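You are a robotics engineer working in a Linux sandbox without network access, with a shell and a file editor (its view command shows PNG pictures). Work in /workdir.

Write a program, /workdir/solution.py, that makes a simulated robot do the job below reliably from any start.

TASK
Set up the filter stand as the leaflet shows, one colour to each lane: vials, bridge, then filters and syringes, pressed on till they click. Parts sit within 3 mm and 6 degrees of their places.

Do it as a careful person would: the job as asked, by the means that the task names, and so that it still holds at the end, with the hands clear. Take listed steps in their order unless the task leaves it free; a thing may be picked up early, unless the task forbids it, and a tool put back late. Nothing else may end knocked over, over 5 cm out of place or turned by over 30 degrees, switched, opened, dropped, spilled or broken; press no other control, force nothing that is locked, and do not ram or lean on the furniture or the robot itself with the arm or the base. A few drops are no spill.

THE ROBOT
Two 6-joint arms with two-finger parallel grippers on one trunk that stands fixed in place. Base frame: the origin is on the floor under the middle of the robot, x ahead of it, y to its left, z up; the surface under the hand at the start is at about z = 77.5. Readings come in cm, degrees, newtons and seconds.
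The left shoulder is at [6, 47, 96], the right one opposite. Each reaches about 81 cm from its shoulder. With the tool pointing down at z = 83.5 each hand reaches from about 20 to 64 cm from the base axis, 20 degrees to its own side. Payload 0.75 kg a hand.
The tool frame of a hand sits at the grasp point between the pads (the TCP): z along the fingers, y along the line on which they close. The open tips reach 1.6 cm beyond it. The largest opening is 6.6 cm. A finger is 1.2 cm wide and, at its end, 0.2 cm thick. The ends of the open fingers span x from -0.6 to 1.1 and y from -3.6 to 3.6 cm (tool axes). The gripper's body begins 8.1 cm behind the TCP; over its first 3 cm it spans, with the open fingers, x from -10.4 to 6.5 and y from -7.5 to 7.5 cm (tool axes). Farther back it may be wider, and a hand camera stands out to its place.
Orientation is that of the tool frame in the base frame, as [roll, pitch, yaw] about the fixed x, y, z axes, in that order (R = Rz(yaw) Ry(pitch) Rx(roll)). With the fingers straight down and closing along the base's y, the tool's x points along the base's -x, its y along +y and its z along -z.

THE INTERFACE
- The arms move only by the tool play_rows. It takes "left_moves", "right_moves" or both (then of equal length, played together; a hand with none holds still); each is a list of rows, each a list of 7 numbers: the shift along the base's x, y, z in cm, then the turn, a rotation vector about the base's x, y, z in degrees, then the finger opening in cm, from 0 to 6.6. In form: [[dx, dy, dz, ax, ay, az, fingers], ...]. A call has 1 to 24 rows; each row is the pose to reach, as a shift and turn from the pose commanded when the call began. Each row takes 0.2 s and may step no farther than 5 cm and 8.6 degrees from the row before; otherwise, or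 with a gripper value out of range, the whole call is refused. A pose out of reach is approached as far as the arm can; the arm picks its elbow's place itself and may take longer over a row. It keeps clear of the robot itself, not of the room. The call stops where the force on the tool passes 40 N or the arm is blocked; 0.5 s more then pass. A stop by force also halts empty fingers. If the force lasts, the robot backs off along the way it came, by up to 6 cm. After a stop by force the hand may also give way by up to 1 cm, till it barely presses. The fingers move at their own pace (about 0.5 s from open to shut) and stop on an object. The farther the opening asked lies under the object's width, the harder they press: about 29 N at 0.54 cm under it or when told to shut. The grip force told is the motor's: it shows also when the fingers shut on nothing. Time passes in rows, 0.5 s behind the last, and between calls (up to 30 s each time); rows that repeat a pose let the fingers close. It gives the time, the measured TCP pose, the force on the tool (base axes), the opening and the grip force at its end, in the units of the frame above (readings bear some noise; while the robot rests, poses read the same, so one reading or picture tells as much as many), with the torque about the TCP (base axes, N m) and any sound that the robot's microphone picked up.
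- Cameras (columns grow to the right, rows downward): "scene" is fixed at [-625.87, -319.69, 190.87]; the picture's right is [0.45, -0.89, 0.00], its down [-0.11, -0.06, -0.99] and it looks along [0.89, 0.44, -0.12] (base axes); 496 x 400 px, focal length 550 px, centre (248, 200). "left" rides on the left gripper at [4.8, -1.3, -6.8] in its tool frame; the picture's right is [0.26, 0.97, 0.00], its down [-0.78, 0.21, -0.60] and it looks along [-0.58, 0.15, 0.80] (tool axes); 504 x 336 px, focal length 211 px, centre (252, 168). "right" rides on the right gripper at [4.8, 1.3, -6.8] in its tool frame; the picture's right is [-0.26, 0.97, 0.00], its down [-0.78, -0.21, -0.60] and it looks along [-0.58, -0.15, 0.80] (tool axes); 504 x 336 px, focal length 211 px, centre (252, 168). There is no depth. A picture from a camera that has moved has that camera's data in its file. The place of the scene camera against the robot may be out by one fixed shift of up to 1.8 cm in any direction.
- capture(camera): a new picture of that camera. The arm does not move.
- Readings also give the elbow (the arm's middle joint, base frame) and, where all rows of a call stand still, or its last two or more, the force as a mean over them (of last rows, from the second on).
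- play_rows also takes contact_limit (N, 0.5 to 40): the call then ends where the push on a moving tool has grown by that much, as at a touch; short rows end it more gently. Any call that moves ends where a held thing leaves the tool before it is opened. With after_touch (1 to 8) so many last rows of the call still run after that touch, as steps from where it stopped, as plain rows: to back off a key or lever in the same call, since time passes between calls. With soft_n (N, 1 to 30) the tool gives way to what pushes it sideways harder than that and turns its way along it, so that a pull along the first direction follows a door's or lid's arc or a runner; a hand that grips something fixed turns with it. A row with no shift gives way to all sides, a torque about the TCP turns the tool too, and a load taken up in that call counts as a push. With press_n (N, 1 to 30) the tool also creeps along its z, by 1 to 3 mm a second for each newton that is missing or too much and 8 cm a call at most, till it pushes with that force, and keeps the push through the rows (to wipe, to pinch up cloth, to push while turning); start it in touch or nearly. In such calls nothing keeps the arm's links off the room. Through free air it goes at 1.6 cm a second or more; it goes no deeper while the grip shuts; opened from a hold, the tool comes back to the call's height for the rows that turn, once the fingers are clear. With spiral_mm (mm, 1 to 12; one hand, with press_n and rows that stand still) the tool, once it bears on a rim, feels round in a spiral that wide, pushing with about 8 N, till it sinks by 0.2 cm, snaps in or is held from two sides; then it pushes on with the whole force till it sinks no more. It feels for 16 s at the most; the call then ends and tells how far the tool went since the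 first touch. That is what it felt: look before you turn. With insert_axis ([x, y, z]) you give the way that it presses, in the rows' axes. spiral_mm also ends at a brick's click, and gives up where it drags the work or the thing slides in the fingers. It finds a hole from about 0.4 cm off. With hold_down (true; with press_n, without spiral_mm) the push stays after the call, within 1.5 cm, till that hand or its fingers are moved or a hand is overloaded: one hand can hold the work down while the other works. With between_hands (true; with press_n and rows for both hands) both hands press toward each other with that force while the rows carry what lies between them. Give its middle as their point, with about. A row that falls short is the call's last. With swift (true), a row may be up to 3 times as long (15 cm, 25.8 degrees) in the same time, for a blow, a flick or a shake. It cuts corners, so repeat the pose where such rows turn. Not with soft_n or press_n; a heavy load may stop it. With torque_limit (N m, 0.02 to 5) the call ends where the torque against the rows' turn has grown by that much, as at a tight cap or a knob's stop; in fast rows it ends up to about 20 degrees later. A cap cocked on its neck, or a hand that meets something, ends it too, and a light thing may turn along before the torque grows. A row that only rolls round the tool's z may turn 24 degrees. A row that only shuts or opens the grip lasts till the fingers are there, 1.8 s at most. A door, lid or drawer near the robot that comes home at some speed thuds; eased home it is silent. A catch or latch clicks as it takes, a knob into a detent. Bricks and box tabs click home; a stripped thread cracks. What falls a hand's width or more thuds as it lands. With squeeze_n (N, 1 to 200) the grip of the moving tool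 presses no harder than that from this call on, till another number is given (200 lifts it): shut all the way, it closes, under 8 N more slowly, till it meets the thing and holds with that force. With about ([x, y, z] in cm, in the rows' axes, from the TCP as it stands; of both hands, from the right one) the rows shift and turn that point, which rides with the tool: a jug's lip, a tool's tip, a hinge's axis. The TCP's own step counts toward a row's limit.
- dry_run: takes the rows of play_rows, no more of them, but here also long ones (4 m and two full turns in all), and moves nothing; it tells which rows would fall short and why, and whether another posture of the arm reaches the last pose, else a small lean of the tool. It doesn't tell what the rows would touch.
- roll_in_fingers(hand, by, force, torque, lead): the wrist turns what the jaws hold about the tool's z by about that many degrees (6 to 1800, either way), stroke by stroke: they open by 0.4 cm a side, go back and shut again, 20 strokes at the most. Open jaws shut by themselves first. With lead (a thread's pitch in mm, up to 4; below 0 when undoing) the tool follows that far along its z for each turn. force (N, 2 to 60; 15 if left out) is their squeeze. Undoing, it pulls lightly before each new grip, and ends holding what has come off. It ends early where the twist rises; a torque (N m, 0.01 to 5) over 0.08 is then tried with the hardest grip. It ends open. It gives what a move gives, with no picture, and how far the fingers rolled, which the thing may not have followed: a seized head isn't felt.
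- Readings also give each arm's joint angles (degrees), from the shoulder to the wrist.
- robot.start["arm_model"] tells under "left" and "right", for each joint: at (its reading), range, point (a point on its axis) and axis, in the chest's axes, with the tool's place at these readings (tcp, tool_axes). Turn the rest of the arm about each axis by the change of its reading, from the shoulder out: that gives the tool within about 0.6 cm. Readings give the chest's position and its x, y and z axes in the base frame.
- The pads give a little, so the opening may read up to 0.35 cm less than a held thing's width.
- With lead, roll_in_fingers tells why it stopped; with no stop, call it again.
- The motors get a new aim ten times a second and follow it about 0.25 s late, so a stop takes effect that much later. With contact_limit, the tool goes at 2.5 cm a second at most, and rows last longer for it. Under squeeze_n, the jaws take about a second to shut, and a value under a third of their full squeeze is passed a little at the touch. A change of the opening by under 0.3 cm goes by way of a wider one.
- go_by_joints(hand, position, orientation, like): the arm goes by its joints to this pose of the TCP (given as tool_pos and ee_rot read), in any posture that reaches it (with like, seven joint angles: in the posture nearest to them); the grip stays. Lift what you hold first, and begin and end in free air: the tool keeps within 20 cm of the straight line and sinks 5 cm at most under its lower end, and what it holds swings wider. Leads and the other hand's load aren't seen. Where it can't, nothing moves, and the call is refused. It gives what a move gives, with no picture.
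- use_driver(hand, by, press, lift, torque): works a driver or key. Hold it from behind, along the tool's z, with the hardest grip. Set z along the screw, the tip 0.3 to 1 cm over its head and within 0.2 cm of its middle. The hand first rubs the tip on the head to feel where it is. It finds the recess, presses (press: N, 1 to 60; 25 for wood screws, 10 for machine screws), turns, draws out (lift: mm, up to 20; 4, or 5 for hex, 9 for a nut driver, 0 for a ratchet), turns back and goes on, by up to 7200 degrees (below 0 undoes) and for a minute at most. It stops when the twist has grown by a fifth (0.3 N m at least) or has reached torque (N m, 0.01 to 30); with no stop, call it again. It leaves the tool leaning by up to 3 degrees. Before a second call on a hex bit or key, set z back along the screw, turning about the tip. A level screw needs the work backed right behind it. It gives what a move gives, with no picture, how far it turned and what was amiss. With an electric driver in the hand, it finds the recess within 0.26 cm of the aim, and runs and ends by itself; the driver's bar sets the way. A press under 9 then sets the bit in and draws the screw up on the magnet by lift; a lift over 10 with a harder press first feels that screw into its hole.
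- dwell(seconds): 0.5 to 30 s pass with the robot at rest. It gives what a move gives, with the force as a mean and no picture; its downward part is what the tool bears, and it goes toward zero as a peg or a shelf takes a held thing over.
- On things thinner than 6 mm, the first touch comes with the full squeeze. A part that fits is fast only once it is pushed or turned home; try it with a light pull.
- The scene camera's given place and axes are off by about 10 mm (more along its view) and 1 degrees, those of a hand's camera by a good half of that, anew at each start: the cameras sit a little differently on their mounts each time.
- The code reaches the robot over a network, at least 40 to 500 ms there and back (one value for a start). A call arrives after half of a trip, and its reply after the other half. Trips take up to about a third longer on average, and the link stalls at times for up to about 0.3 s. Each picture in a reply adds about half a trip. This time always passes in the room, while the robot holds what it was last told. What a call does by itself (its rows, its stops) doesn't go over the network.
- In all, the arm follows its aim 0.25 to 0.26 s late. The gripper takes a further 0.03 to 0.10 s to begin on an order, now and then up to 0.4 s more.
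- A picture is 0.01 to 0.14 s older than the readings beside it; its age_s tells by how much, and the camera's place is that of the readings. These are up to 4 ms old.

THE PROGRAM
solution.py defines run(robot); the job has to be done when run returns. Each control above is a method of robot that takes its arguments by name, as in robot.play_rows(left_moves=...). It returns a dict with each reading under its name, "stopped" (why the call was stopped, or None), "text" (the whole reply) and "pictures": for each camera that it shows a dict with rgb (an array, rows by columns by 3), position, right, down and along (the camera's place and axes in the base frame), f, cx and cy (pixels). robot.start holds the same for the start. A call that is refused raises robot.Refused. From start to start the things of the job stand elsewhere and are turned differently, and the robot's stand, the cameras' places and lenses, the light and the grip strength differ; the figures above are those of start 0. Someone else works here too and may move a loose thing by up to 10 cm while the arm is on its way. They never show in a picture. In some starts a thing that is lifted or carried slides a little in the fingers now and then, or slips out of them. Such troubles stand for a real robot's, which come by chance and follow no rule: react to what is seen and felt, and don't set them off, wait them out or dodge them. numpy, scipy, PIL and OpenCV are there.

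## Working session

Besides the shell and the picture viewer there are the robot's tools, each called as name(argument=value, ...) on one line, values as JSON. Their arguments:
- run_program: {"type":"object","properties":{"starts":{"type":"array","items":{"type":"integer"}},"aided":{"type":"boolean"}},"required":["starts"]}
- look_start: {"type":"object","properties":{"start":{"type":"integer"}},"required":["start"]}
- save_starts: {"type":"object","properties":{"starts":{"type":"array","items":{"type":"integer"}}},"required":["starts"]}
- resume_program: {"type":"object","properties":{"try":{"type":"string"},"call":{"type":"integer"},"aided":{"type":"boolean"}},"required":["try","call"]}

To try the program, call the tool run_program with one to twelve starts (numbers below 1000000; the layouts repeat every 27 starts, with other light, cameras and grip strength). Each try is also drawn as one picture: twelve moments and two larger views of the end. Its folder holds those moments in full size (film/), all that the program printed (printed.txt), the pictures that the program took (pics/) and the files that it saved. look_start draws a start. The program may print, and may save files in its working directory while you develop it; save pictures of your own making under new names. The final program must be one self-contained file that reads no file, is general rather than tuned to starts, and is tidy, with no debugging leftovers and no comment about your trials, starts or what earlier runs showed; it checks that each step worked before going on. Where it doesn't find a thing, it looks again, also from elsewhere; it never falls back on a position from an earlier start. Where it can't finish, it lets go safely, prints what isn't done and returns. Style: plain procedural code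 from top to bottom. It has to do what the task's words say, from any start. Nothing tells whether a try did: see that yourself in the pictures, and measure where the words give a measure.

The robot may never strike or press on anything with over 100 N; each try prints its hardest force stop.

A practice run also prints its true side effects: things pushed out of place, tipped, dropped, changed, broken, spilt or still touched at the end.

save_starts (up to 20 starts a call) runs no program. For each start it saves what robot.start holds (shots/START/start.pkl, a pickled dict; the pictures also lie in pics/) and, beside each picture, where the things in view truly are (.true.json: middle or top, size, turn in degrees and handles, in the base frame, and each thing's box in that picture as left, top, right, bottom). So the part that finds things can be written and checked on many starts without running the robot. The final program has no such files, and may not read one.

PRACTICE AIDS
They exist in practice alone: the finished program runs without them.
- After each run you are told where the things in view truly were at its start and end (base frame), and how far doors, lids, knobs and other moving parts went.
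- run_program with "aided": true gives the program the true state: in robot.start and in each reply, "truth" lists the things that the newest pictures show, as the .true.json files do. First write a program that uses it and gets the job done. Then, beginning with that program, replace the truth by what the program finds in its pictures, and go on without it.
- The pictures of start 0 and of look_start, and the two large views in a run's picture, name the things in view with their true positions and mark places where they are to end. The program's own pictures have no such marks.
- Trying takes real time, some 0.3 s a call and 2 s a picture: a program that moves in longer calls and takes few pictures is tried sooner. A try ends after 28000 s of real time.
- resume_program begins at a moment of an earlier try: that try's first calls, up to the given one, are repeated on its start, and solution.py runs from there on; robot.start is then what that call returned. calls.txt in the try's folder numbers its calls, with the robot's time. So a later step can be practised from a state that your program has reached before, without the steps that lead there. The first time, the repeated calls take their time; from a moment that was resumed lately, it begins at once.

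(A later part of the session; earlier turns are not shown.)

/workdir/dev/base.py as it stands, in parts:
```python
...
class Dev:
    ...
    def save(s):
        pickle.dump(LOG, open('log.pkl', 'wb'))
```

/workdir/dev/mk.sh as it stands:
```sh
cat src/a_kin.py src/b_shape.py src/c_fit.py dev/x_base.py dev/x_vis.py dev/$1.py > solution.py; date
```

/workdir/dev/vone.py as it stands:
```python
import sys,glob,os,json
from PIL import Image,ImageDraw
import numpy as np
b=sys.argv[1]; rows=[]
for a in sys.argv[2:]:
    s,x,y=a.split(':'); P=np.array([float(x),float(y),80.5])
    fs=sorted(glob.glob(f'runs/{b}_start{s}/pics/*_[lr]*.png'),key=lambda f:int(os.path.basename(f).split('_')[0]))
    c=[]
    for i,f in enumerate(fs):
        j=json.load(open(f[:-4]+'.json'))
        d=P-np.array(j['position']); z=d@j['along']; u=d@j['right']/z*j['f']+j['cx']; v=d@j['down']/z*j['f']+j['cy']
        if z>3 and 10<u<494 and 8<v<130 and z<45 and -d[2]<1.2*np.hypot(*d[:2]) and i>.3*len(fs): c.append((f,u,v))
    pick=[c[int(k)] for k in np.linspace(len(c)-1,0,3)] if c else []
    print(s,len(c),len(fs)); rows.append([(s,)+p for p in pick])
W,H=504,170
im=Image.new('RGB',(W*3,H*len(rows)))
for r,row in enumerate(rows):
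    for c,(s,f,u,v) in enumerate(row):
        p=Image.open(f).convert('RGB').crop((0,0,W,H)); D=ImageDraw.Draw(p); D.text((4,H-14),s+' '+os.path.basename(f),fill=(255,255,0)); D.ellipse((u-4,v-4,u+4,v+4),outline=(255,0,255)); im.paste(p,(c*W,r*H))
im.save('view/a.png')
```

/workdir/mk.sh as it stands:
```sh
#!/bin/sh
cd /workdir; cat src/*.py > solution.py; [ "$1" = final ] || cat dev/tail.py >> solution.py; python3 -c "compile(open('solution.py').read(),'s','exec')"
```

View /workdir/view/b.png

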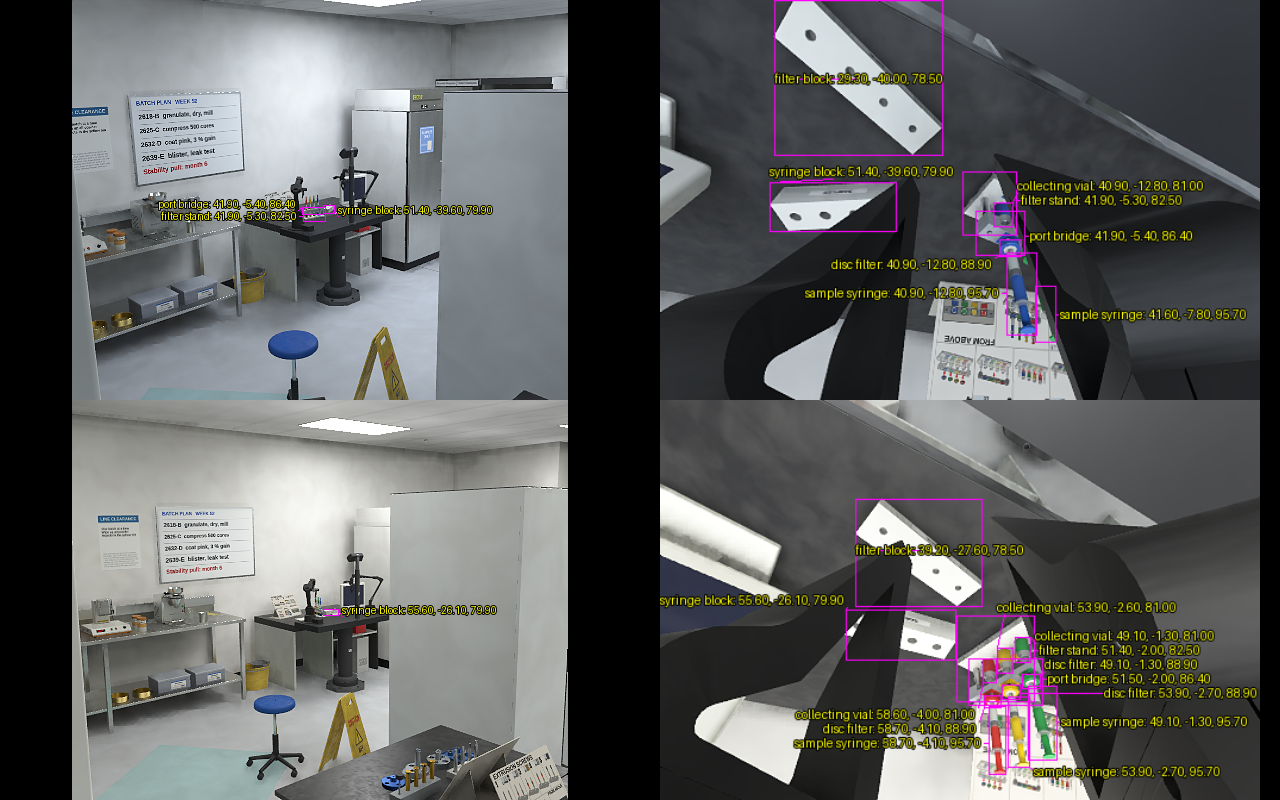

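View /workdir/view/a.png

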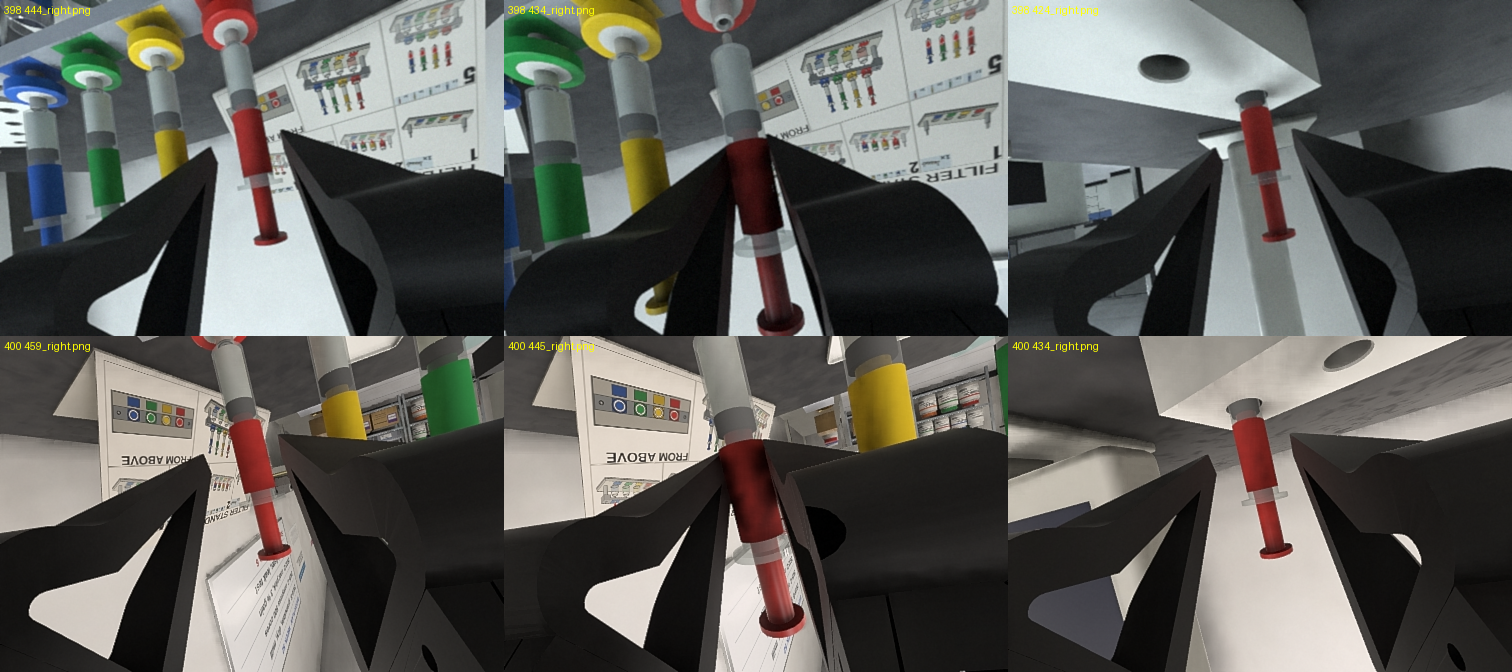

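```bash
cd /workdir && sed -e 's/s,x,y=a.split(.:.); P=np.array(\[float(x),float(y),80.5\])/s,x,y,zz=a.split(":"); P=np.array([float(x),float(y),float(zz)])/' -e 's/W,H=504,170/W,H=504,260/' -e 's/8<v<130/8<v<170/' dev/vone.py > dev/vone2.py && python3 dev/vone2.py 068 400:44.3:0.1:92 400:44.3:0.1:80.5 398:42.9:2.1:80.5; grep -n "blue syringe" runs/068_start400/trace.txt | cut -c1-120
```

```text
400 15 97
400 3 97
398 15 97
178:328 deliver blue syringe
179:329   plan right blue syringe at [ 55.83 -24.43  78.34] tilt 42 az -52
180:329  take right blue syringe
181:330   look right blue syringe -> rs ys bs sb
182:332   look right blue syringe -> rs ys bs sb
183:334   look right blue syringe -> rs ys bs sb
185:339  fit_part right blue syringe
187:344   look right blue syringe -> b rv rf yf gf bs
188:345   snap_in right blue syringe 0.67
189:345    lower right blue syringe 1.27
194:358  look right blue syringe -> b rv yv rf yf gf bf gs bs
```

View /workdir/view/a.png

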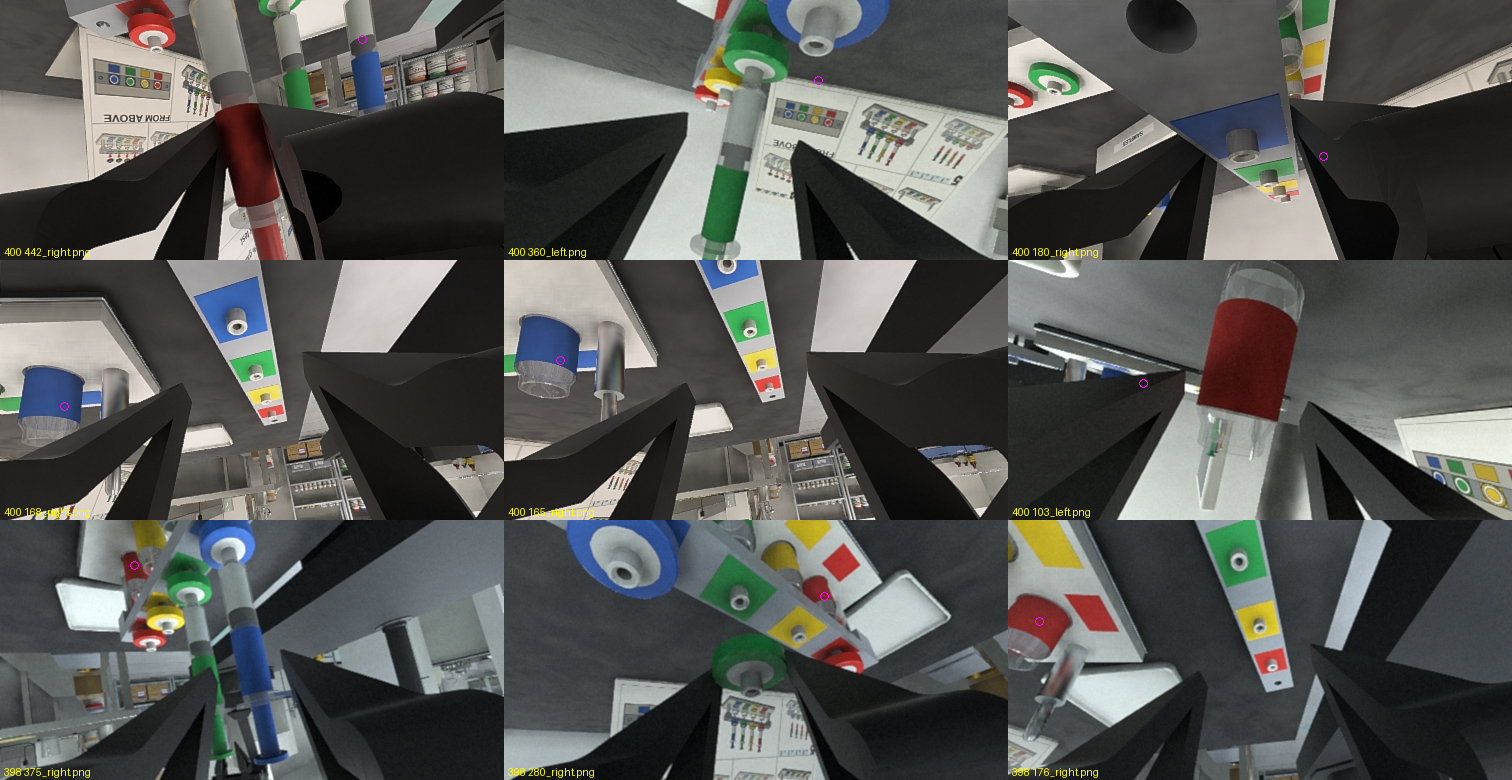

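```bash
cd /workdir && ./mk.sh final && cmp solution.py dev/final_066.py && echo identical && head -16 solution.py && tail -16 solution.py
```

```text
identical
"""Sets up the filter stand: vials, bridge, then filters and syringes, one colour to each lane.

The hand cameras' pictures are matched against the parts' outlines. One Kalman filter holds the places of all things
together with the errors of the arms and cameras, and every look refines it. Each part is then carried by the hand
and hold that leave most room, lowered into its seat in small steps, and checked by its click and by a further look.
Units are cm and degrees. A pose is a pair of position and rotation matrix.
"""
import heapq
import itertools
import re

import cv2
import numpy as np
from scipy.spatial import ConvexHull, cKDTree
from scipy.spatial.transform import Rotation as Rot

            FAILURES.extend([(missing[0], None, None)] * (MOST_FAILURES // 2))
    mend(COLOURS)


def run(robot):
    ROBOT['it'] = robot
    begin(robot.start)
    survey()
    assemble()
    if open_joints() > 0 and not unfinished('bridge'):
        check_seated(SNAPPING)
        assemble()
    for h in ARMS:
        park(h)
    left = [name for kind in GRIPS for name in unfinished(kind)] + ['a joint that popped loose'] * (open_joints() > 0)
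    print('Not fitted: ' + ', '.join(left) if left else 'The filter stand is set up.')
```

run_program(starts=[404,405,406,407,408,409,410,411,412,413,414,415])

```text
start 404: the program ran to its end; ended at 1128 s after 680 calls; force stops 0; side effects: none; picture: runs/069_start404/film.png
truly, at the start (base frame, cm): filter stand middle [59.0, 16.2, 82.5], turned 170.0 degrees; port bridge middle [37.8, 27.1, 79.3], turned -98.0 degrees; collecting vial middle [28.5, 42.5, 80.3], turned 147.0 degrees; collecting vial middle [48.4, 30.7, 80.3], turned -61.0 degrees; collecting vial middle [30.8, 54.6, 80.3], turned 10.0 degrees; disc filter middle [44.5, -3.3, 79.9], turned -96.0 degrees; disc filter middle [45.1, 1.9, 79.9], turned -96.0 degrees; sample syringe middle [53.5, 2.3, 84.4], turned -91.0 degrees; disc filter middle [44.0, -8.4, 79.9], turned -96.0 degrees; monitor middle [49.4, -41.7, 95.5], turned -102.0 degrees; filter block middle [44.3, -5.8, 78.5], turned -96.0 degrees; syringe block middle [53.4, -5.5, 79.9], turned -91.0 degrees; vial tray middle [44.0, 52.0, 78.1], turned -90.0 degrees
truly, at the end (base frame, cm): filter stand middle [59.1, 16.2, 82.5], turned 170.0 degrees; port bridge middle [59.1, 16.2, 86.4], turned 170.0 degrees; collecting vial middle [66.4, 14.9, 81.0], turned 57.0 degrees; collecting vial middle [61.5, 15.8, 81.0], turned 151.0 degrees; collecting vial middle [56.5, 16.6, 81.0], turned 103.0 degrees; disc filter middle [66.5, 14.9, 88.9], turned -81.0 degrees; sample syringe middle [66.5, 14.9, 95.7], turned -156.0 degrees; disc filter middle [61.6, 15.8, 88.9], turned -16.0 degrees; sample syringe middle [61.6, 15.8, 95.7], turned -146.0 degrees; disc filter middle [56.6, 16.7, 88.9], turned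 -66.0 degrees; sample syringe middle [56.6, 16.7, 95.7], turned -93.0 degrees; disc filter middle [51.7, 17.5, 88.9], turned -58.0 degrees; sample syringe middle [51.7, 17.5, 95.7], turned -77.0 degrees; monitor middle [49.4, -41.7, 95.5], turned -102.0 degrees
The filter stand is set up.

start 405: the program ran to its end; ended at 620 s after 433 calls; force stops 0; side effects: none; picture: runs/069_start405/film.png
truly, at the start (base frame, cm): filter stand middle [59.4, 15.6, 82.5], turned 9.0 degrees; port bridge middle [27.5, 21.3, 79.3], turned 100.0 degrees; collecting vial middle [28.6, 42.9, 80.3], turned 114.0 degrees; collecting vial middle [36.0, 28.6, 80.3], turned -139.0 degrees; collecting vial middle [50.9, 30.3, 80.3], turned -89.0 degrees; collecting vial middle [31.6, 52.0, 80.3], turned -123.0 degrees; disc filter middle [32.7, -4.7, 79.9], turned -69.0 degrees; sample syringe middle [47.1, -16.1, 84.4], turned -112.0 degrees; disc filter middle [36.3, -14.4, 79.9], turned -69.0 degrees; sample syringe middle [49.1, -11.3, 84.4], turned -112.0 degrees; disc filter middle [30.9, 0.2, 79.9], turned -69.0 degrees; sample syringe middle [52.9, -1.6, 84.4], turned -112.0 degrees; disc filter middle [34.5, -9.5, 79.9], turned -69.0 degrees; sample syringe middle [51.0, -6.4, 84.4], turned -112.0 degrees; filter block middle [33.6, -7.1, 78.5], turned -69.0 degrees; syringe block middle [50.0, -8.9, 79.9], turned -112.0 degrees
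truly, at the end (base frame, cm): filter stand middle [59.4, 15.6, 82.5], turned 9.0 degrees; port bridge middle [59.5, 15.6, 86.4], turned 9.0 degrees; collecting vial middle [52.0, 14.3, 81.0], turned -90.0 degrees; collecting vial middle [56.9, 15.1, 81.0], turned 32.0 degrees; collecting vial middle [61.9, 15.9, 81.0], turned 13.0 degrees; collecting vial middle [66.9, 16.7, 81.0], turned -37.0 degrees; disc filter middle [52.1, 14.4, 88.9], turned 9.0 degrees; sample syringe middle [52.1, 14.4, 95.7], turned -26.0 degrees; disc filter middle [57.0, 15.2, 88.9], turned -9.0 degrees; sample syringe middle [57.0, 15.2, 95.7], turned -99.0 degrees; disc filter middle [61.9, 16.0, 88.9], turned -66.0 degrees; sample syringe middle [61.9, 16.0, 95.7], turned -106.0 degrees; disc filter middle [66.9, 16.8, 88.9], turned -62.0 degrees; sample syringe middle [66.9, 16.8, 95.7], turned -130.0 degrees; monitor middle [49.4, -41.6, 95.5], turned -102.0 degrees; filter block middle [33.7, -7.3, 78.5], turned -70.0 degrees
The filter stand is set up.

start 406: the program ran to its end; ended at 719 s after 462 calls; force stops 0; side effects: none; picture: runs/069_start406/film.png
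truly, at the start (base frame, cm): filter stand middle [52.9, -1.4, 82.5], turned -89.0 degrees; port bridge middle [40.9, -3.4, 79.3], turned 91.0 degrees; collecting vial middle [65.3, -8.8, 80.3], turned 138.0 degrees; collecting vial middle [37.9, 39.5, 80.3], turned 170.0 degrees; collecting vial middle [63.8, 10.1, 80.3], turned -159.0 degrees; collecting vial middle [34.5, 2.4, 80.3], turned 142.0 degrees; disc filter middle [42.2, -28.1, 79.9], turned -109.0 degrees; sample syringe middle [53.7, -37.3, 84.4], turned -117.0 degrees; disc filter middle [38.9, -38.0, 79.9], turned -109.0 degrees; sample syringe middle [56.1, -32.6, 84.4], turned -117.0 degrees; disc filter middle [43.8, -23.2, 79.9], turned -109.0 degrees; sample syringe middle [60.8, -23.4, 84.4], turned -117.0 degrees; disc filter middle [40.5, -33.0, 79.9], turned -109.0 degrees; sample syringe middle [58.5, -28.0, 84.4], turned -117.0 degrees; filter block middle [41.4, -30.6, 78.5], turned -109.0 degrees; vial tray middle [49.0, 27.0, 78.1], turned -90.0 degrees
truly, at the end (base frame, cm): filter stand middle [52.9, -1.4, 82.5], turned -89.0 degrees; port bridge middle [52.9, -1.5, 86.4], turned -89.0 degrees; collecting vial middle [52.8, 6.1, 81.0], turned 150.0 degrees; collecting vial middle [52.9, 1.1, 81.0], turned 7.0 degrees; collecting vial middle [53.0, -3.9, 81.0], turned -115.0 degrees; collecting vial middle [53.1, -8.9, 81.0], turned 178.0 degrees; disc filter middle [52.7, 6.0, 88.9], turned -1.0 degrees; sample syringe middle [52.7, 6.0, 95.7], turned -54.0 degrees; disc filter middle [52.8, 1.0, 88.9], turned 21.0 degrees; sample syringe middle [52.8, 1.0, 95.7], turned -49.0 degrees; disc filter middle [52.9, -3.9, 88.9], turned 7.0 degrees; sample syringe middle [52.9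, -3.9, 95.7], turned -154.0 degrees; disc filter middle [53.1, -8.9, 88.9], turned -17.0 degrees; sample syringe middle [53.1, -8.9, 95.7], turned -122.0 degrees; filter block middle [41.3, -30.6, 78.5], turned -109.0 degrees; vial tray middle [49.0, 27.0, 78.1], turned -90.0 degrees
The filter stand is set up.

start 407: the program ran to its end; ended at 709 s after 428 calls; force stops 0; side effects: none; picture: runs/069_start407/film.png
truly, at the start (base frame, cm): filter stand middle [57.7, 2.1, 82.5], turned -68.0 degrees; port bridge middle [34.5, 16.3, 79.3], turned 90.0 degrees; collecting vial middle [45.2, 12.2, 80.3], turned 6.0 degrees; collecting vial middle [46.9, 40.3, 80.3], turned -107.0 degrees; collecting vial middle [65.4, 31.7, 80.3], turned 91.0 degrees; collecting vial middle [64.9, 19.7, 80.3], turned 113.0 degrees; disc filter middle [41.0, -26.7, 79.9], turned -108.0 degrees; sample syringe middle [59.4, -36.5, 84.4], turned -73.0 degrees; disc filter middle [37.7, -36.5, 79.9], turned -108.0 degrees; sample syringe middle [57.9, -31.5, 84.4], turned -73.0 degrees; disc filter middle [42.6, -21.7, 79.9], turned -108.0 degrees; sample syringe middle [54.9, -21.5, 84.4], turned -73.0 degrees; disc filter middle [39.4, -31.6, 79.9], turned -108.0 degrees; sample syringe middle [56.4, -26.5, 84.4], turned -73.0 degrees; vial tray middle [49.0, 27.0, 78.1], turned -90.0 degrees; filter block middle [40.2, -29.1, 78.5], turned -108.0 degrees
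truly, at the end (base frame, cm): filter stand middle [57.7, 2.1, 82.5], turned -68.0 degrees; port bridge middle [57.7, 2.1, 86.4], turned -68.0 degrees; collecting vial middle [54.9, 9.1, 81.0], turned -18.0 degrees; collecting vial middle [56.9, 4.5, 81.0], turned 102.0 degrees; collecting vial middle [58.6, -0.2, 81.0], turned 19.0 degrees; collecting vial middle [60.6, -4.9, 81.0], turned 129.0 degrees; disc filter middle [54.9, 9.1, 88.9], turned -28.0 degrees; sample syringe middle [54.9, 9.1, 95.7], turned -26.0 degrees; disc filter middle [56.8, 4.4, 88.9], turned 171.0 degrees; sample syringe middle [56.8, 4.4, 95.7], turned -41.0 degrees; disc filter middle [58.6, -0.2, 88.9], turned -20.0 degrees; sample syringe middle [58.6, -0.2, 95.7], turned 23.0 degrees; disc filter middle [60.5, -4.8, 88.9], turned -4.0 degrees; sample syringe middle [60.5, -4.8, 95.7], turned 46.0 degrees; filter block middle [40.2, -29.2, 78.5], turned -108.0 degrees; vial tray middle [49.0, 27.0, 78.1], turned -90.0 degrees
The filter stand is set up.

start 408: the program ran to its end; ended at 786 s after 440 calls; force stops 0; side effects: none; picture: runs/069_start408/film.png
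truly, at the start (base frame, cm): filter stand middle [45.8, 24.5, 82.5], turned -111.0 degrees; port bridge middle [29.1, 36.9, 79.3], turned 105.0 degrees; collecting vial middle [45.0, 63.1, 80.3], turned -80.0 degrees; collecting vial middle [60.3, 33.6, 80.3], turned -176.0 degrees; collecting vial middle [45.7, 43.4, 80.3], turned 140.0 degrees; collecting vial middle [63.3, 17.3, 80.3], turned 72.0 degrees; disc filter middle [34.2, -1.8, 79.9], turned -63.0 degrees; sample syringe middle [50.3, -12.1, 84.4], turned -108.0 degrees; disc filter middle [38.9, -11.0, 79.9], turned -63.0 degrees; sample syringe middle [51.9, -7.2, 84.4], turned -108.0 degrees; disc filter middle [31.9, 2.9, 79.9], turned -63.0 degrees; sample syringe middle [55.1, 2.7, 84.4], turned -108.0 degrees; disc filter middle [36.6, -6.4, 79.9], turned -63.0 degrees; sample syringe middle [53.5, -2.2, 84.4], turned -108.0 degrees; filter block middle [35.4, -4.1, 78.5], turned -63.0 degrees; syringe block middle [52.7, -4.7, 79.9], turned -108.0 degrees
truly, at the end (base frame, cm): filter stand middle [45.7, 24.5, 82.5], turned -111.0 degrees; port bridge middle [45.7, 24.5, 86.4], turned -111.0 degrees; collecting vial middle [48.4, 31.4, 81.0], turned 117.0 degrees; collecting vial middle [46.6, 26.8, 81.0], turned -43.0 degrees; collecting vial middle [44.8, 22.1, 81.0], turned 113.0 degrees; collecting vial middle [43.1, 17.5, 81.0], turned -27.0 degrees; disc filter middle [48.3, 31.5, 88.9], turned 13.0 degrees; sample syringe middle [48.3, 31.5, 95.7], turned -176.0 degrees; disc filter middle [46.6, 26.8, 88.9], turned -178.0 degrees; sample syringe middle [46.6, 26.8, 95.7], turned 176.0 degrees; disc filter middle [44.8, 22.1, 88.9], turned 166.0 degrees; sample syringe middle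 [44.8, 22.1, 95.7], turned -143.0 degrees; disc filter middle [43.1, 17.5, 88.9], turned -12.0 degrees; sample syringe middle [43.1, 17.5, 95.7], turned 1.0 degrees; monitor middle [49.4, -41.6, 95.5], turned -102.0 degrees; filter block middle [35.4, -4.1, 78.5], turned -63.0 degrees
The filter stand is set up.

start 409: the program ran to its end; ended at 625 s after 408 calls; force stops 0; side effects: none; picture: runs/069_start409/film.png
truly, at the start (base frame, cm): filter stand middle [51.0, 7.9, 82.5], turned 101.0 degrees; port bridge middle [37.7, -0.4, 79.3], turned 92.0 degrees; collecting vial middle [62.5, 33.8, 80.3], turned 161.0 degrees; collecting vial middle [35.6, 19.5, 80.3], turned 23.0 degrees; collecting vial middle [66.5, 20.9, 80.3], turned -91.0 degrees; collecting vial middle [69.6, 35.4, 80.3], turned -106.0 degrees; disc filter middle [45.5, -23.6, 79.9], turned -79.0 degrees; sample syringe middle [64.2, -36.2, 84.4], turned -72.0 degrees; disc filter middle [47.4, -33.8, 79.9], turned -79.0 degrees; sample syringe middle [62.6, -31.2, 84.4], turned -72.0 degrees; disc filter middle [44.5, -18.5, 79.9], turned -79.0 degrees; sample syringe middle [59.4, -21.4, 84.4], turned -72.0 degrees; disc filter middle [46.5, -28.7, 79.9], turned -79.0 degrees; sample syringe middle [61.0, -26.3, 84.4], turned -72.0 degrees; filter block middle [46.0, -26.1, 78.5], turned -79.0 degrees; vial tray middle [54.0, 32.0, 78.1], turned -90.0 degrees
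truly, at the end (base frame, cm): filter stand middle [51.0, 7.9, 82.5], turned 101.0 degrees; port bridge middle [51.0, 7.9, 86.4], turned 101.0 degrees; collecting vial middle [52.4, 0.4, 81.0], turned 43.0 degrees; collecting vial middle [50.5, 10.3, 81.0], turned -41.0 degrees; collecting vial middle [49.6, 15.2, 81.0], turned -25.0 degrees; disc filter middle [52.4, 0.5, 88.9], turned 10.0 degrees; sample syringe middle [52.4, 0.5, 95.7], turned 49.0 degrees; disc filter middle [51.4, 5.4, 88.9], turned 34.0 degrees; sample syringe middle [51.4, 5.4, 95.7], turned 41.0 degrees; disc filter middle [50.5, 10.3, 88.9], turned 34.0 degrees; sample syringe middle [50.5, 10.3, 95.7], turned -4.0 degrees; disc filter middle [49.6, 15.2, 88.9], turned -5.0 degrees; sample syringe middle [49.6, 15.2, 95.7], turned -31.0 degrees; filter block middle [46.0, -26.1, 78.5], turned -79.0 degrees; vial tray middle [53.9, 32.0, 78.1], turned -90.0 degrees
The filter stand is set up.

start 410: the program ran to its end; ended at 842 s after 449 calls; force stops 0; side effects: none; picture: runs/069_start410/film.png
truly, at the start (base frame, cm): filter stand middle [45.5, -2.0, 82.5], turned -97.0 degrees; port bridge middle [32.3, -7.4, 79.3], turned -90.0 degrees; collecting vial middle [56.7, 24.0, 80.3], turned -174.0 degrees; collecting vial middle [34.7, 14.3, 80.3], turned -115.0 degrees; disc filter middle [37.8, -32.5, 79.9], turned -127.0 degrees; disc filter middle [31.6, -40.9, 79.9], turned -127.0 degrees; sample syringe middle [53.0, -40.7, 84.4], turned -97.0 degrees; disc filter middle [40.9, -28.4, 79.9], turned -127.0 degrees; sample syringe middle [54.3, -30.4, 84.4], turned -97.0 degrees; disc filter middle [34.7, -36.7, 79.9], turned -127.0 degrees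; sample syringe middle [53.6, -35.5, 84.4], turned -97.0 degrees; vial tray middle [44.0, 22.0, 78.1], turned -90.0 degrees; filter block middle [36.2, -34.6, 78.5], turned -127.0 degrees; filter leaflet middle [76.2, 5.6, 90.8], turned -83.0 degrees; syringe block middle [53.3, -38.1, 79.9], turned -97.0 degrees
truly, at the end (base frame, cm): filter stand middle [45.5, -2.0, 82.5], turned -97.0 degrees; port bridge middle [45.4, -2.0, 86.4], turned -97.0 degrees; collecting vial middle [46.4, 5.5, 81.0], turned -140.0 degrees; collecting vial middle [45.8, 0.4, 81.0], turned -3.0 degrees; collecting vial middle [45.2, -4.5, 81.0], turned 69.0 degrees; collecting vial middle [44.5, -9.4, 81.0], turned -103.0 degrees; disc filter middle [46.3, 5.4, 88.9], turned 148.0 degrees; sample syringe middle [46.3, 5.4, 95.7], turned -63.0 degrees; disc filter middle [45.7, 0.4, 88.9], turned 28.0 degrees; sample syringe middle [45.7, 0.4, 95.7], turned -71.0 degrees; disc filter middle [45.1, -4.5, 88.9], turned 20.0 degrees; sample syringe middle [45.1, -4.5, 95.7], turned 90.0 degrees; disc filter middle [44.5, -9.5, 88.9], turned 4.0 degrees; sample syringe middle [44.5, -9.5, 95.7], turned 121.0 degrees; filter block middle [36.2, -34.7, 78.5], turned -127.0 degrees; syringe block middle [53.3, -38.1, 79.9], turned -97.0 degrees
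The filter stand is set up.

start 411: the program ran to its end; ended at 836 s after 473 calls; force stops 0; side effects: none; picture: runs/069_start411/film.png
truly, at the start (base frame, cm): filter stand middle [58.2, 19.0, 82.5], turned -111.0 degrees; port bridge middle [43.0, 16.8, 79.3], turned -94.0 degrees; collecting vial middle [60.8, 53.2, 80.7], turned -40.0 degrees; collecting vial middle [33.0, 16.4, 80.3], turned -30.0 degrees; collecting vial middle [30.5, 46.9, 80.3], turned 57.0 degrees; collecting vial middle [41.8, 45.9, 80.3], turned 58.0 degrees; disc filter middle [36.2, -7.2, 79.9], turned -71.0 degrees; sample syringe middle [60.0, -19.5, 84.4], turned -62.0 degrees; disc filter middle [39.6, -17.0, 79.9], turned -71.0 degrees; sample syringe middle [57.5, -14.9, 84.4], turned -62.0 degrees; disc filter middle [34.6, -2.3, 79.9], turned -71.0 degrees; sample syringe middle [52.6, -5.7, 84.4], turned -62.0 degrees; disc filter middle [37.9, -12.1, 79.9], turned -71.0 degrees; sample syringe middle [55.1, -10.3, 84.4], turned -62.0 degrees; filter block middle [37.1, -9.7, 78.5], turned -71.0 degrees; syringe block middle [56.3, -12.6, 79.9], turned -62.0 degrees
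truly, at the end (base frame, cm): filter stand middle [58.2, 19.0, 82.5], turned -111.0 degrees; port bridge middle [58.1, 19.0, 86.4], turned -111.0 degrees; disc filter middle [60.8, 26.0, 88.9], turned 21.0 degrees; sample syringe middle [60.8, 26.0, 95.7], turned -57.0 degrees; disc filter middle [59.0, 21.3, 88.9], turned -106.0 degrees; sample syringe middle [59.0, 21.3, 95.7], turned -66.0 degrees; disc filter middle [57.2, 16.6, 88.9], turned -59.0 degrees; sample syringe middle [57.2, 16.6, 95.7], turned -49.0 degrees; disc filter middle [55.4, 12.0, 88.9], turned -115.0 degrees; sample syringe middle [55.4, 12.0, 95.7], turned 6.0 degrees; monitor middle [54.4, -46.6, 95.5], turned -102.0 degrees; filter block middle [37.0, -9.6, 78.5], turned -71.0 degrees
The filter stand is set up.

start 412: the program ran to its end; ended at 667 s after 416 calls; force stops 0; side effects: none; picture: runs/069_start412/film.png
truly, at the start (base frame, cm): filter stand middle [55.0, 3.0, 82.5], turned 128.0 degrees; port bridge middle [39.7, -0.4, 79.3], turned -90.0 degrees; collecting vial middle [57.9, 30.6, 80.7], turned -50.0 degrees; collecting vial middle [32.6, 13.0, 80.3], turned -165.0 degrees; collecting vial middle [31.7, 21.6, 80.3], turned -139.0 degrees; collecting vial middle [40.1, 32.7, 80.3], turned 46.0 degrees; disc filter middle [39.3, -27.7, 79.9], turned -72.0 degrees; sample syringe middle [71.7, -35.6, 84.4], turned -64.0 degrees; disc filter middle [42.5, -37.6, 79.9], turned -72.0 degrees; sample syringe middle [69.4, -30.9, 84.4], turned -64.0 degrees; disc filter middle [37.7, -22.8, 79.9], turned -72.0 degrees; sample syringe middle [65.0, -21.5, 84.4], turned -64.0 degrees; disc filter middle [40.9, -32.7, 79.9], turned -72.0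 degrees; sample syringe middle [67.2, -26.2, 84.4], turned -64.0 degrees; filter block middle [40.1, -30.2, 78.5], turned -72.0 degrees; vial tray middle [54.3, 27.6, 78.1], turned -109.0 degrees
truly, at the end (base frame, cm): filter stand middle [55.0, 3.0, 82.5], turned 128.0 degrees; port bridge middle [54.9, 2.9, 86.4], turned 128.0 degrees; collecting vial middle [59.5, -3.0, 81.0], turned -6.0 degrees; collecting vial middle [56.4, 1.0, 81.0], turned -33.0 degrees; collecting vial middle [53.4, 4.9, 81.0], turned -6.0 degrees; disc filter middle [59.5, -3.0, 88.9], turned -172.0 degrees; sample syringe middle [59.5, -3.0, 95.7], turned 19.0 degrees; disc filter middle [56.4, 1.0, 88.9], turned 75.0 degrees; sample syringe middle [56.4, 1.0, 95.7], turned 20.0 degrees; disc filter middle [53.4, 4.9, 88.9], turned -172.0 degrees; sample syringe middle [53.4, 4.9, 95.7], turned 4.0 degrees; sample syringe middle [50.3, 8.9, 95.7], turned -28.0 degrees; filter block middle [40.0, -30.2, 78.5], turned -72.0 degrees
The filter stand is set up.

start 413: the program ran to its end; ended at 691 s after 424 calls; force stops 0; side effects: none; picture: runs/069_start413/film.png
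truly, at the start (base frame, cm): filter stand middle [50.7, -8.7, 82.5], turned -94.0 degrees; port bridge middle [28.9, -12.5, 79.3], turned 108.0 degrees; collecting vial middle [34.1, 11.0, 80.3], turned -168.0 degrees; collecting vial middle [27.1, 6.1, 80.3], turned 54.0 degrees; collecting vial middle [44.7, 13.3, 80.7], turned 164.0 degrees; collecting vial middle [59.7, 10.2, 80.3], turned 177.0 degrees; disc filter middle [42.5, -38.5, 79.9], turned -101.0 degrees; sample syringe middle [61.3, -47.6, 84.4], turned -74.0 degrees; disc filter middle [40.4, -48.7, 79.9], turned -101.0 degrees; sample syringe middle [59.8, -42.6, 84.4], turned -74.0 degrees; disc filter middle [43.5, -33.4, 79.9], turned -101.0 degrees; disc filter middle [41.4, -43.6, 79.9], turned -101.0 degrees; sample syringe middle [58.4, -37.6, 84.4], turned -74.0 degrees; vial tray middle [44.0, 17.0, 78.1], turned -90.0 degrees; filter block middle [41.9, -41.1, 78.5], turned -101.0 degrees; monitor middle [49.4, -76.6, 95.5], turned -102.0 degrees
truly, at the end (base frame, cm): filter stand middle [50.7, -8.7, 82.5], turned -94.0 degrees; port bridge middle [50.6, -8.8, 86.4], turned -95.0 degrees; collecting vial middle [51.3, -1.3, 81.0], turned 173.0 degrees; collecting vial middle [50.8, -6.3, 81.0], turned 44.0 degrees; collecting vial middle [50.4, -11.2, 81.0], turned 137.0 degrees; collecting vial middle [50.1, -16.2, 81.0], turned 150.0 degrees; disc filter middle [51.2, -1.3, 88.9], turned 167.0 degrees; sample syringe middle [51.2, -1.3, 95.7], turned 11.0 degrees; disc filter middle [50.8, -6.3, 88.9], turned 15.0 degrees; sample syringe middle [50.8, -6.3, 95.7], turned -21.0 degrees; disc filter middle [50.4, -11.3, 88.9], turned 10.0 degrees; sample syringe middle [50.4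, -11.3, 95.7], turned 67.0 degrees; disc filter middle [50.1, -16.3, 88.9], turned -17.0 degrees; sample syringe middle [50.1, -16.3, 95.7], turned 123.0 degrees; filter block middle [41.9, -41.1, 78.5], turned -101.0 degrees; vial tray middle [44.0, 17.0, 78.1], turned -90.0 degrees
The filter stand is set up.

start 414: the program ran to its end; ended at 635 s after 410 calls; force stops 0; side effects: none; picture: runs/069_start414/film.png
truly, at the start (base frame, cm): filter stand middle [47.9, 23.0, 82.5], turned -91.0 degrees; port bridge middle [31.9, 20.1, 79.3], turned 75.0 degrees; collecting vial middle [67.7, 24.9, 80.3], turned 155.0 degrees; collecting vial middle [57.3, 34.5, 80.3], turned 7.0 degrees; collecting vial middle [32.5, 53.7, 80.3], turned -85.0 degrees; collecting vial middle [33.7, 63.5, 80.3], turned -50.0 degrees; disc filter middle [32.9, -4.1, 79.9], turned -105.0 degrees; sample syringe middle [48.5, -12.2, 84.4], turned -94.0 degrees; disc filter middle [30.2, -14.2, 79.9], turned -105.0 degrees; sample syringe middle [48.9, -7.0, 84.4], turned -94.0 degrees; disc filter middle [34.2, 0.9, 79.9], turned -105.0 degrees; sample syringe middle [49.7, 3.4, 84.4], turned -94.0 degrees; disc filter middle [31.6, -9.2, 79.9], turned -105.0 degrees; sample syringe middle [49.3, -1.8, 84.4], turned -94.0 degrees; filter block middle [32.2, -6.7, 78.5], turned -105.0 degrees; syringe block middle [49.1, -4.4, 79.9], turned -94.0 degrees
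truly, at the end (base frame, cm): filter stand middle [47.9, 23.0, 82.5], turned -91.0 degrees; port bridge middle [47.9, 22.9, 86.4], turned -91.0 degrees; collecting vial middle [48.0, 30.4, 81.0], turned -84.0 degrees; collecting vial middle [48.0, 25.4, 81.0], turned 71.0 degrees; collecting vial middle [47.8, 20.5, 81.0], turned 119.0 degrees; collecting vial middle [47.8, 15.5, 81.0], turned 90.0 degrees; disc filter middle [48.1, 30.4, 88.9], turned -56.0 degrees; sample syringe middle [48.1, 30.4, 95.7], turned -171.0 degrees; disc filter middle [48.0, 25.4, 88.9], turned -80.0 degrees; sample syringe middle [48.0, 25.4, 95.7], turned 171.0 degrees; disc filter middle [47.9, 20.4, 88.9], turned -7.0 degrees; sample syringe middle [47.9, 20.4, 95.7], turned -22.0 degrees; disc filter middle [47.8, 15.4, 88.9], turned -89.0 degrees; sample syringe middle [47.8, 15.4, 95.7], turned 10.0 degrees; monitor middle [49.4, -41.6, 95.5], turned -102.0 degrees; filter block middle [32.2, -6.6, 78.5], turned -105.0 degrees
The filter stand is set up.

start 415: the program ran to its end; ended at 723 s after 433 calls; force stops 0; side effects: none; picture: runs/069_start415/film.png
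truly, at the start (base frame, cm): filter stand middle [45.9, 26.4, 82.5], turned -93.0 degrees; port bridge middle [32.2, 15.9, 79.3], turned 92.0 degrees; collecting vial middle [29.0, 54.8, 80.3], turned 176.0 degrees; collecting vial middle [58.3, 29.7, 80.3], turned -114.0 degrees; collecting vial middle [49.2, 64.0, 80.3], turned 57.0 degrees; disc filter middle [41.8, -3.1, 79.9], turned -102.0 degrees; sample syringe middle [55.6, -16.1, 84.4], turned -79.0 degrees; disc filter middle [39.7, -13.3, 79.9], turned -102.0 degrees; sample syringe middle [54.6, -11.0, 84.4], turned -79.0 degrees; disc filter middle [42.9, 2.0, 79.9], turned -102.0 degrees; sample syringe middle [52.7, -0.8, 84.4], turned -79.0 degrees; disc filter middle [40.8, -8.2, 79.9], turned -102.0 degrees; sample syringe middle [53.7, -5.9, 84.4], turned -79.0 degrees; filter block middle [41.3, -5.7, 78.5], turned -102.0 degrees; syringe block middle [54.1, -8.5, 79.9], turned -79.0 degrees; monitor middle [49.4, -41.6, 95.5], turned -102.0 degrees
truly, at the end (base frame, cm): filter stand middle [45.9, 26.4, 82.5], turned -93.0 degrees; port bridge middle [45.9, 26.5, 86.4], turned -93.0 degrees; collecting vial middle [46.0, 28.9, 81.0], turned 38.0 degrees; collecting vial middle [45.7, 24.0, 81.0], turned 52.0 degrees; collecting vial middle [45.5, 19.0, 81.0], turned 96.0 degrees; disc filter middle [46.2, 34.0, 88.9], turned -87.0 degrees; sample syringe middle [46.2, 34.0, 95.7], turned -160.0 degrees; disc filter middle [46.0, 29.0, 88.9], turned -158.0 degrees; sample syringe middle [46.0, 29.0, 95.7], turned -167.0 degrees; disc filter middle [45.8, 24.0, 88.9], turned 58.0 degrees; sample syringe middle [45.8, 24.0, 95.7], turned -120.0 degrees; disc filter middle [45.5, 19.0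, 88.9], turned -87.0 degrees; sample syringe middle [45.5, 19.0, 95.7], turned 0.0 degrees; monitor middle [49.4, -41.6, 95.5], turned -102.0 degrees; vial tray middle [44.0, 52.0, 78.1], turned -90.0 degrees; filter block middle [41.3, -5.6, 78.5], turned -102.0 degrees
The filter stand is set up.
```

```bash
cd /workdir && python3 dev/vone.py 069 404:51.6:17.5 409:51.4:5.4 411:60.8:26.0 411:59.0:21.3 411:57.2:16.6 411:55.4:12.0 412:50.3:8.9 415:46.2:33.9 && cp view/a.png view/b.png && python3 - <<'E'
from PIL import Image,ImageDraw
import glob,os
fs=sorted(glob.glob('runs/069_start404/pics/*_[lr]*.png'),key=lambda f:int(os.path.basename(f).split('_')[0]))[16:]
print(len(fs))
W,H=168,112; n=12
im=Image.new('RGB',(W*n,H*((len(fs)+n-1)//n)))
for k,f in enumerate(fs):
    p=Image.open(f).convert('RGB').resize((W,H),Image.LANCZOS).rotate(180); ImageDraw.Draw(p).text((2,2),os.path.basename(f)[:5],fill=(255,0,255)); im.paste(p,(k%n*W,k//n*H))
im.save('view/a.png')
E
```

```text
404 1 153
409 2 97
411 1 112
411 0 112
411 1 112
411 7 112
412 0 100
415 10 103
137
```

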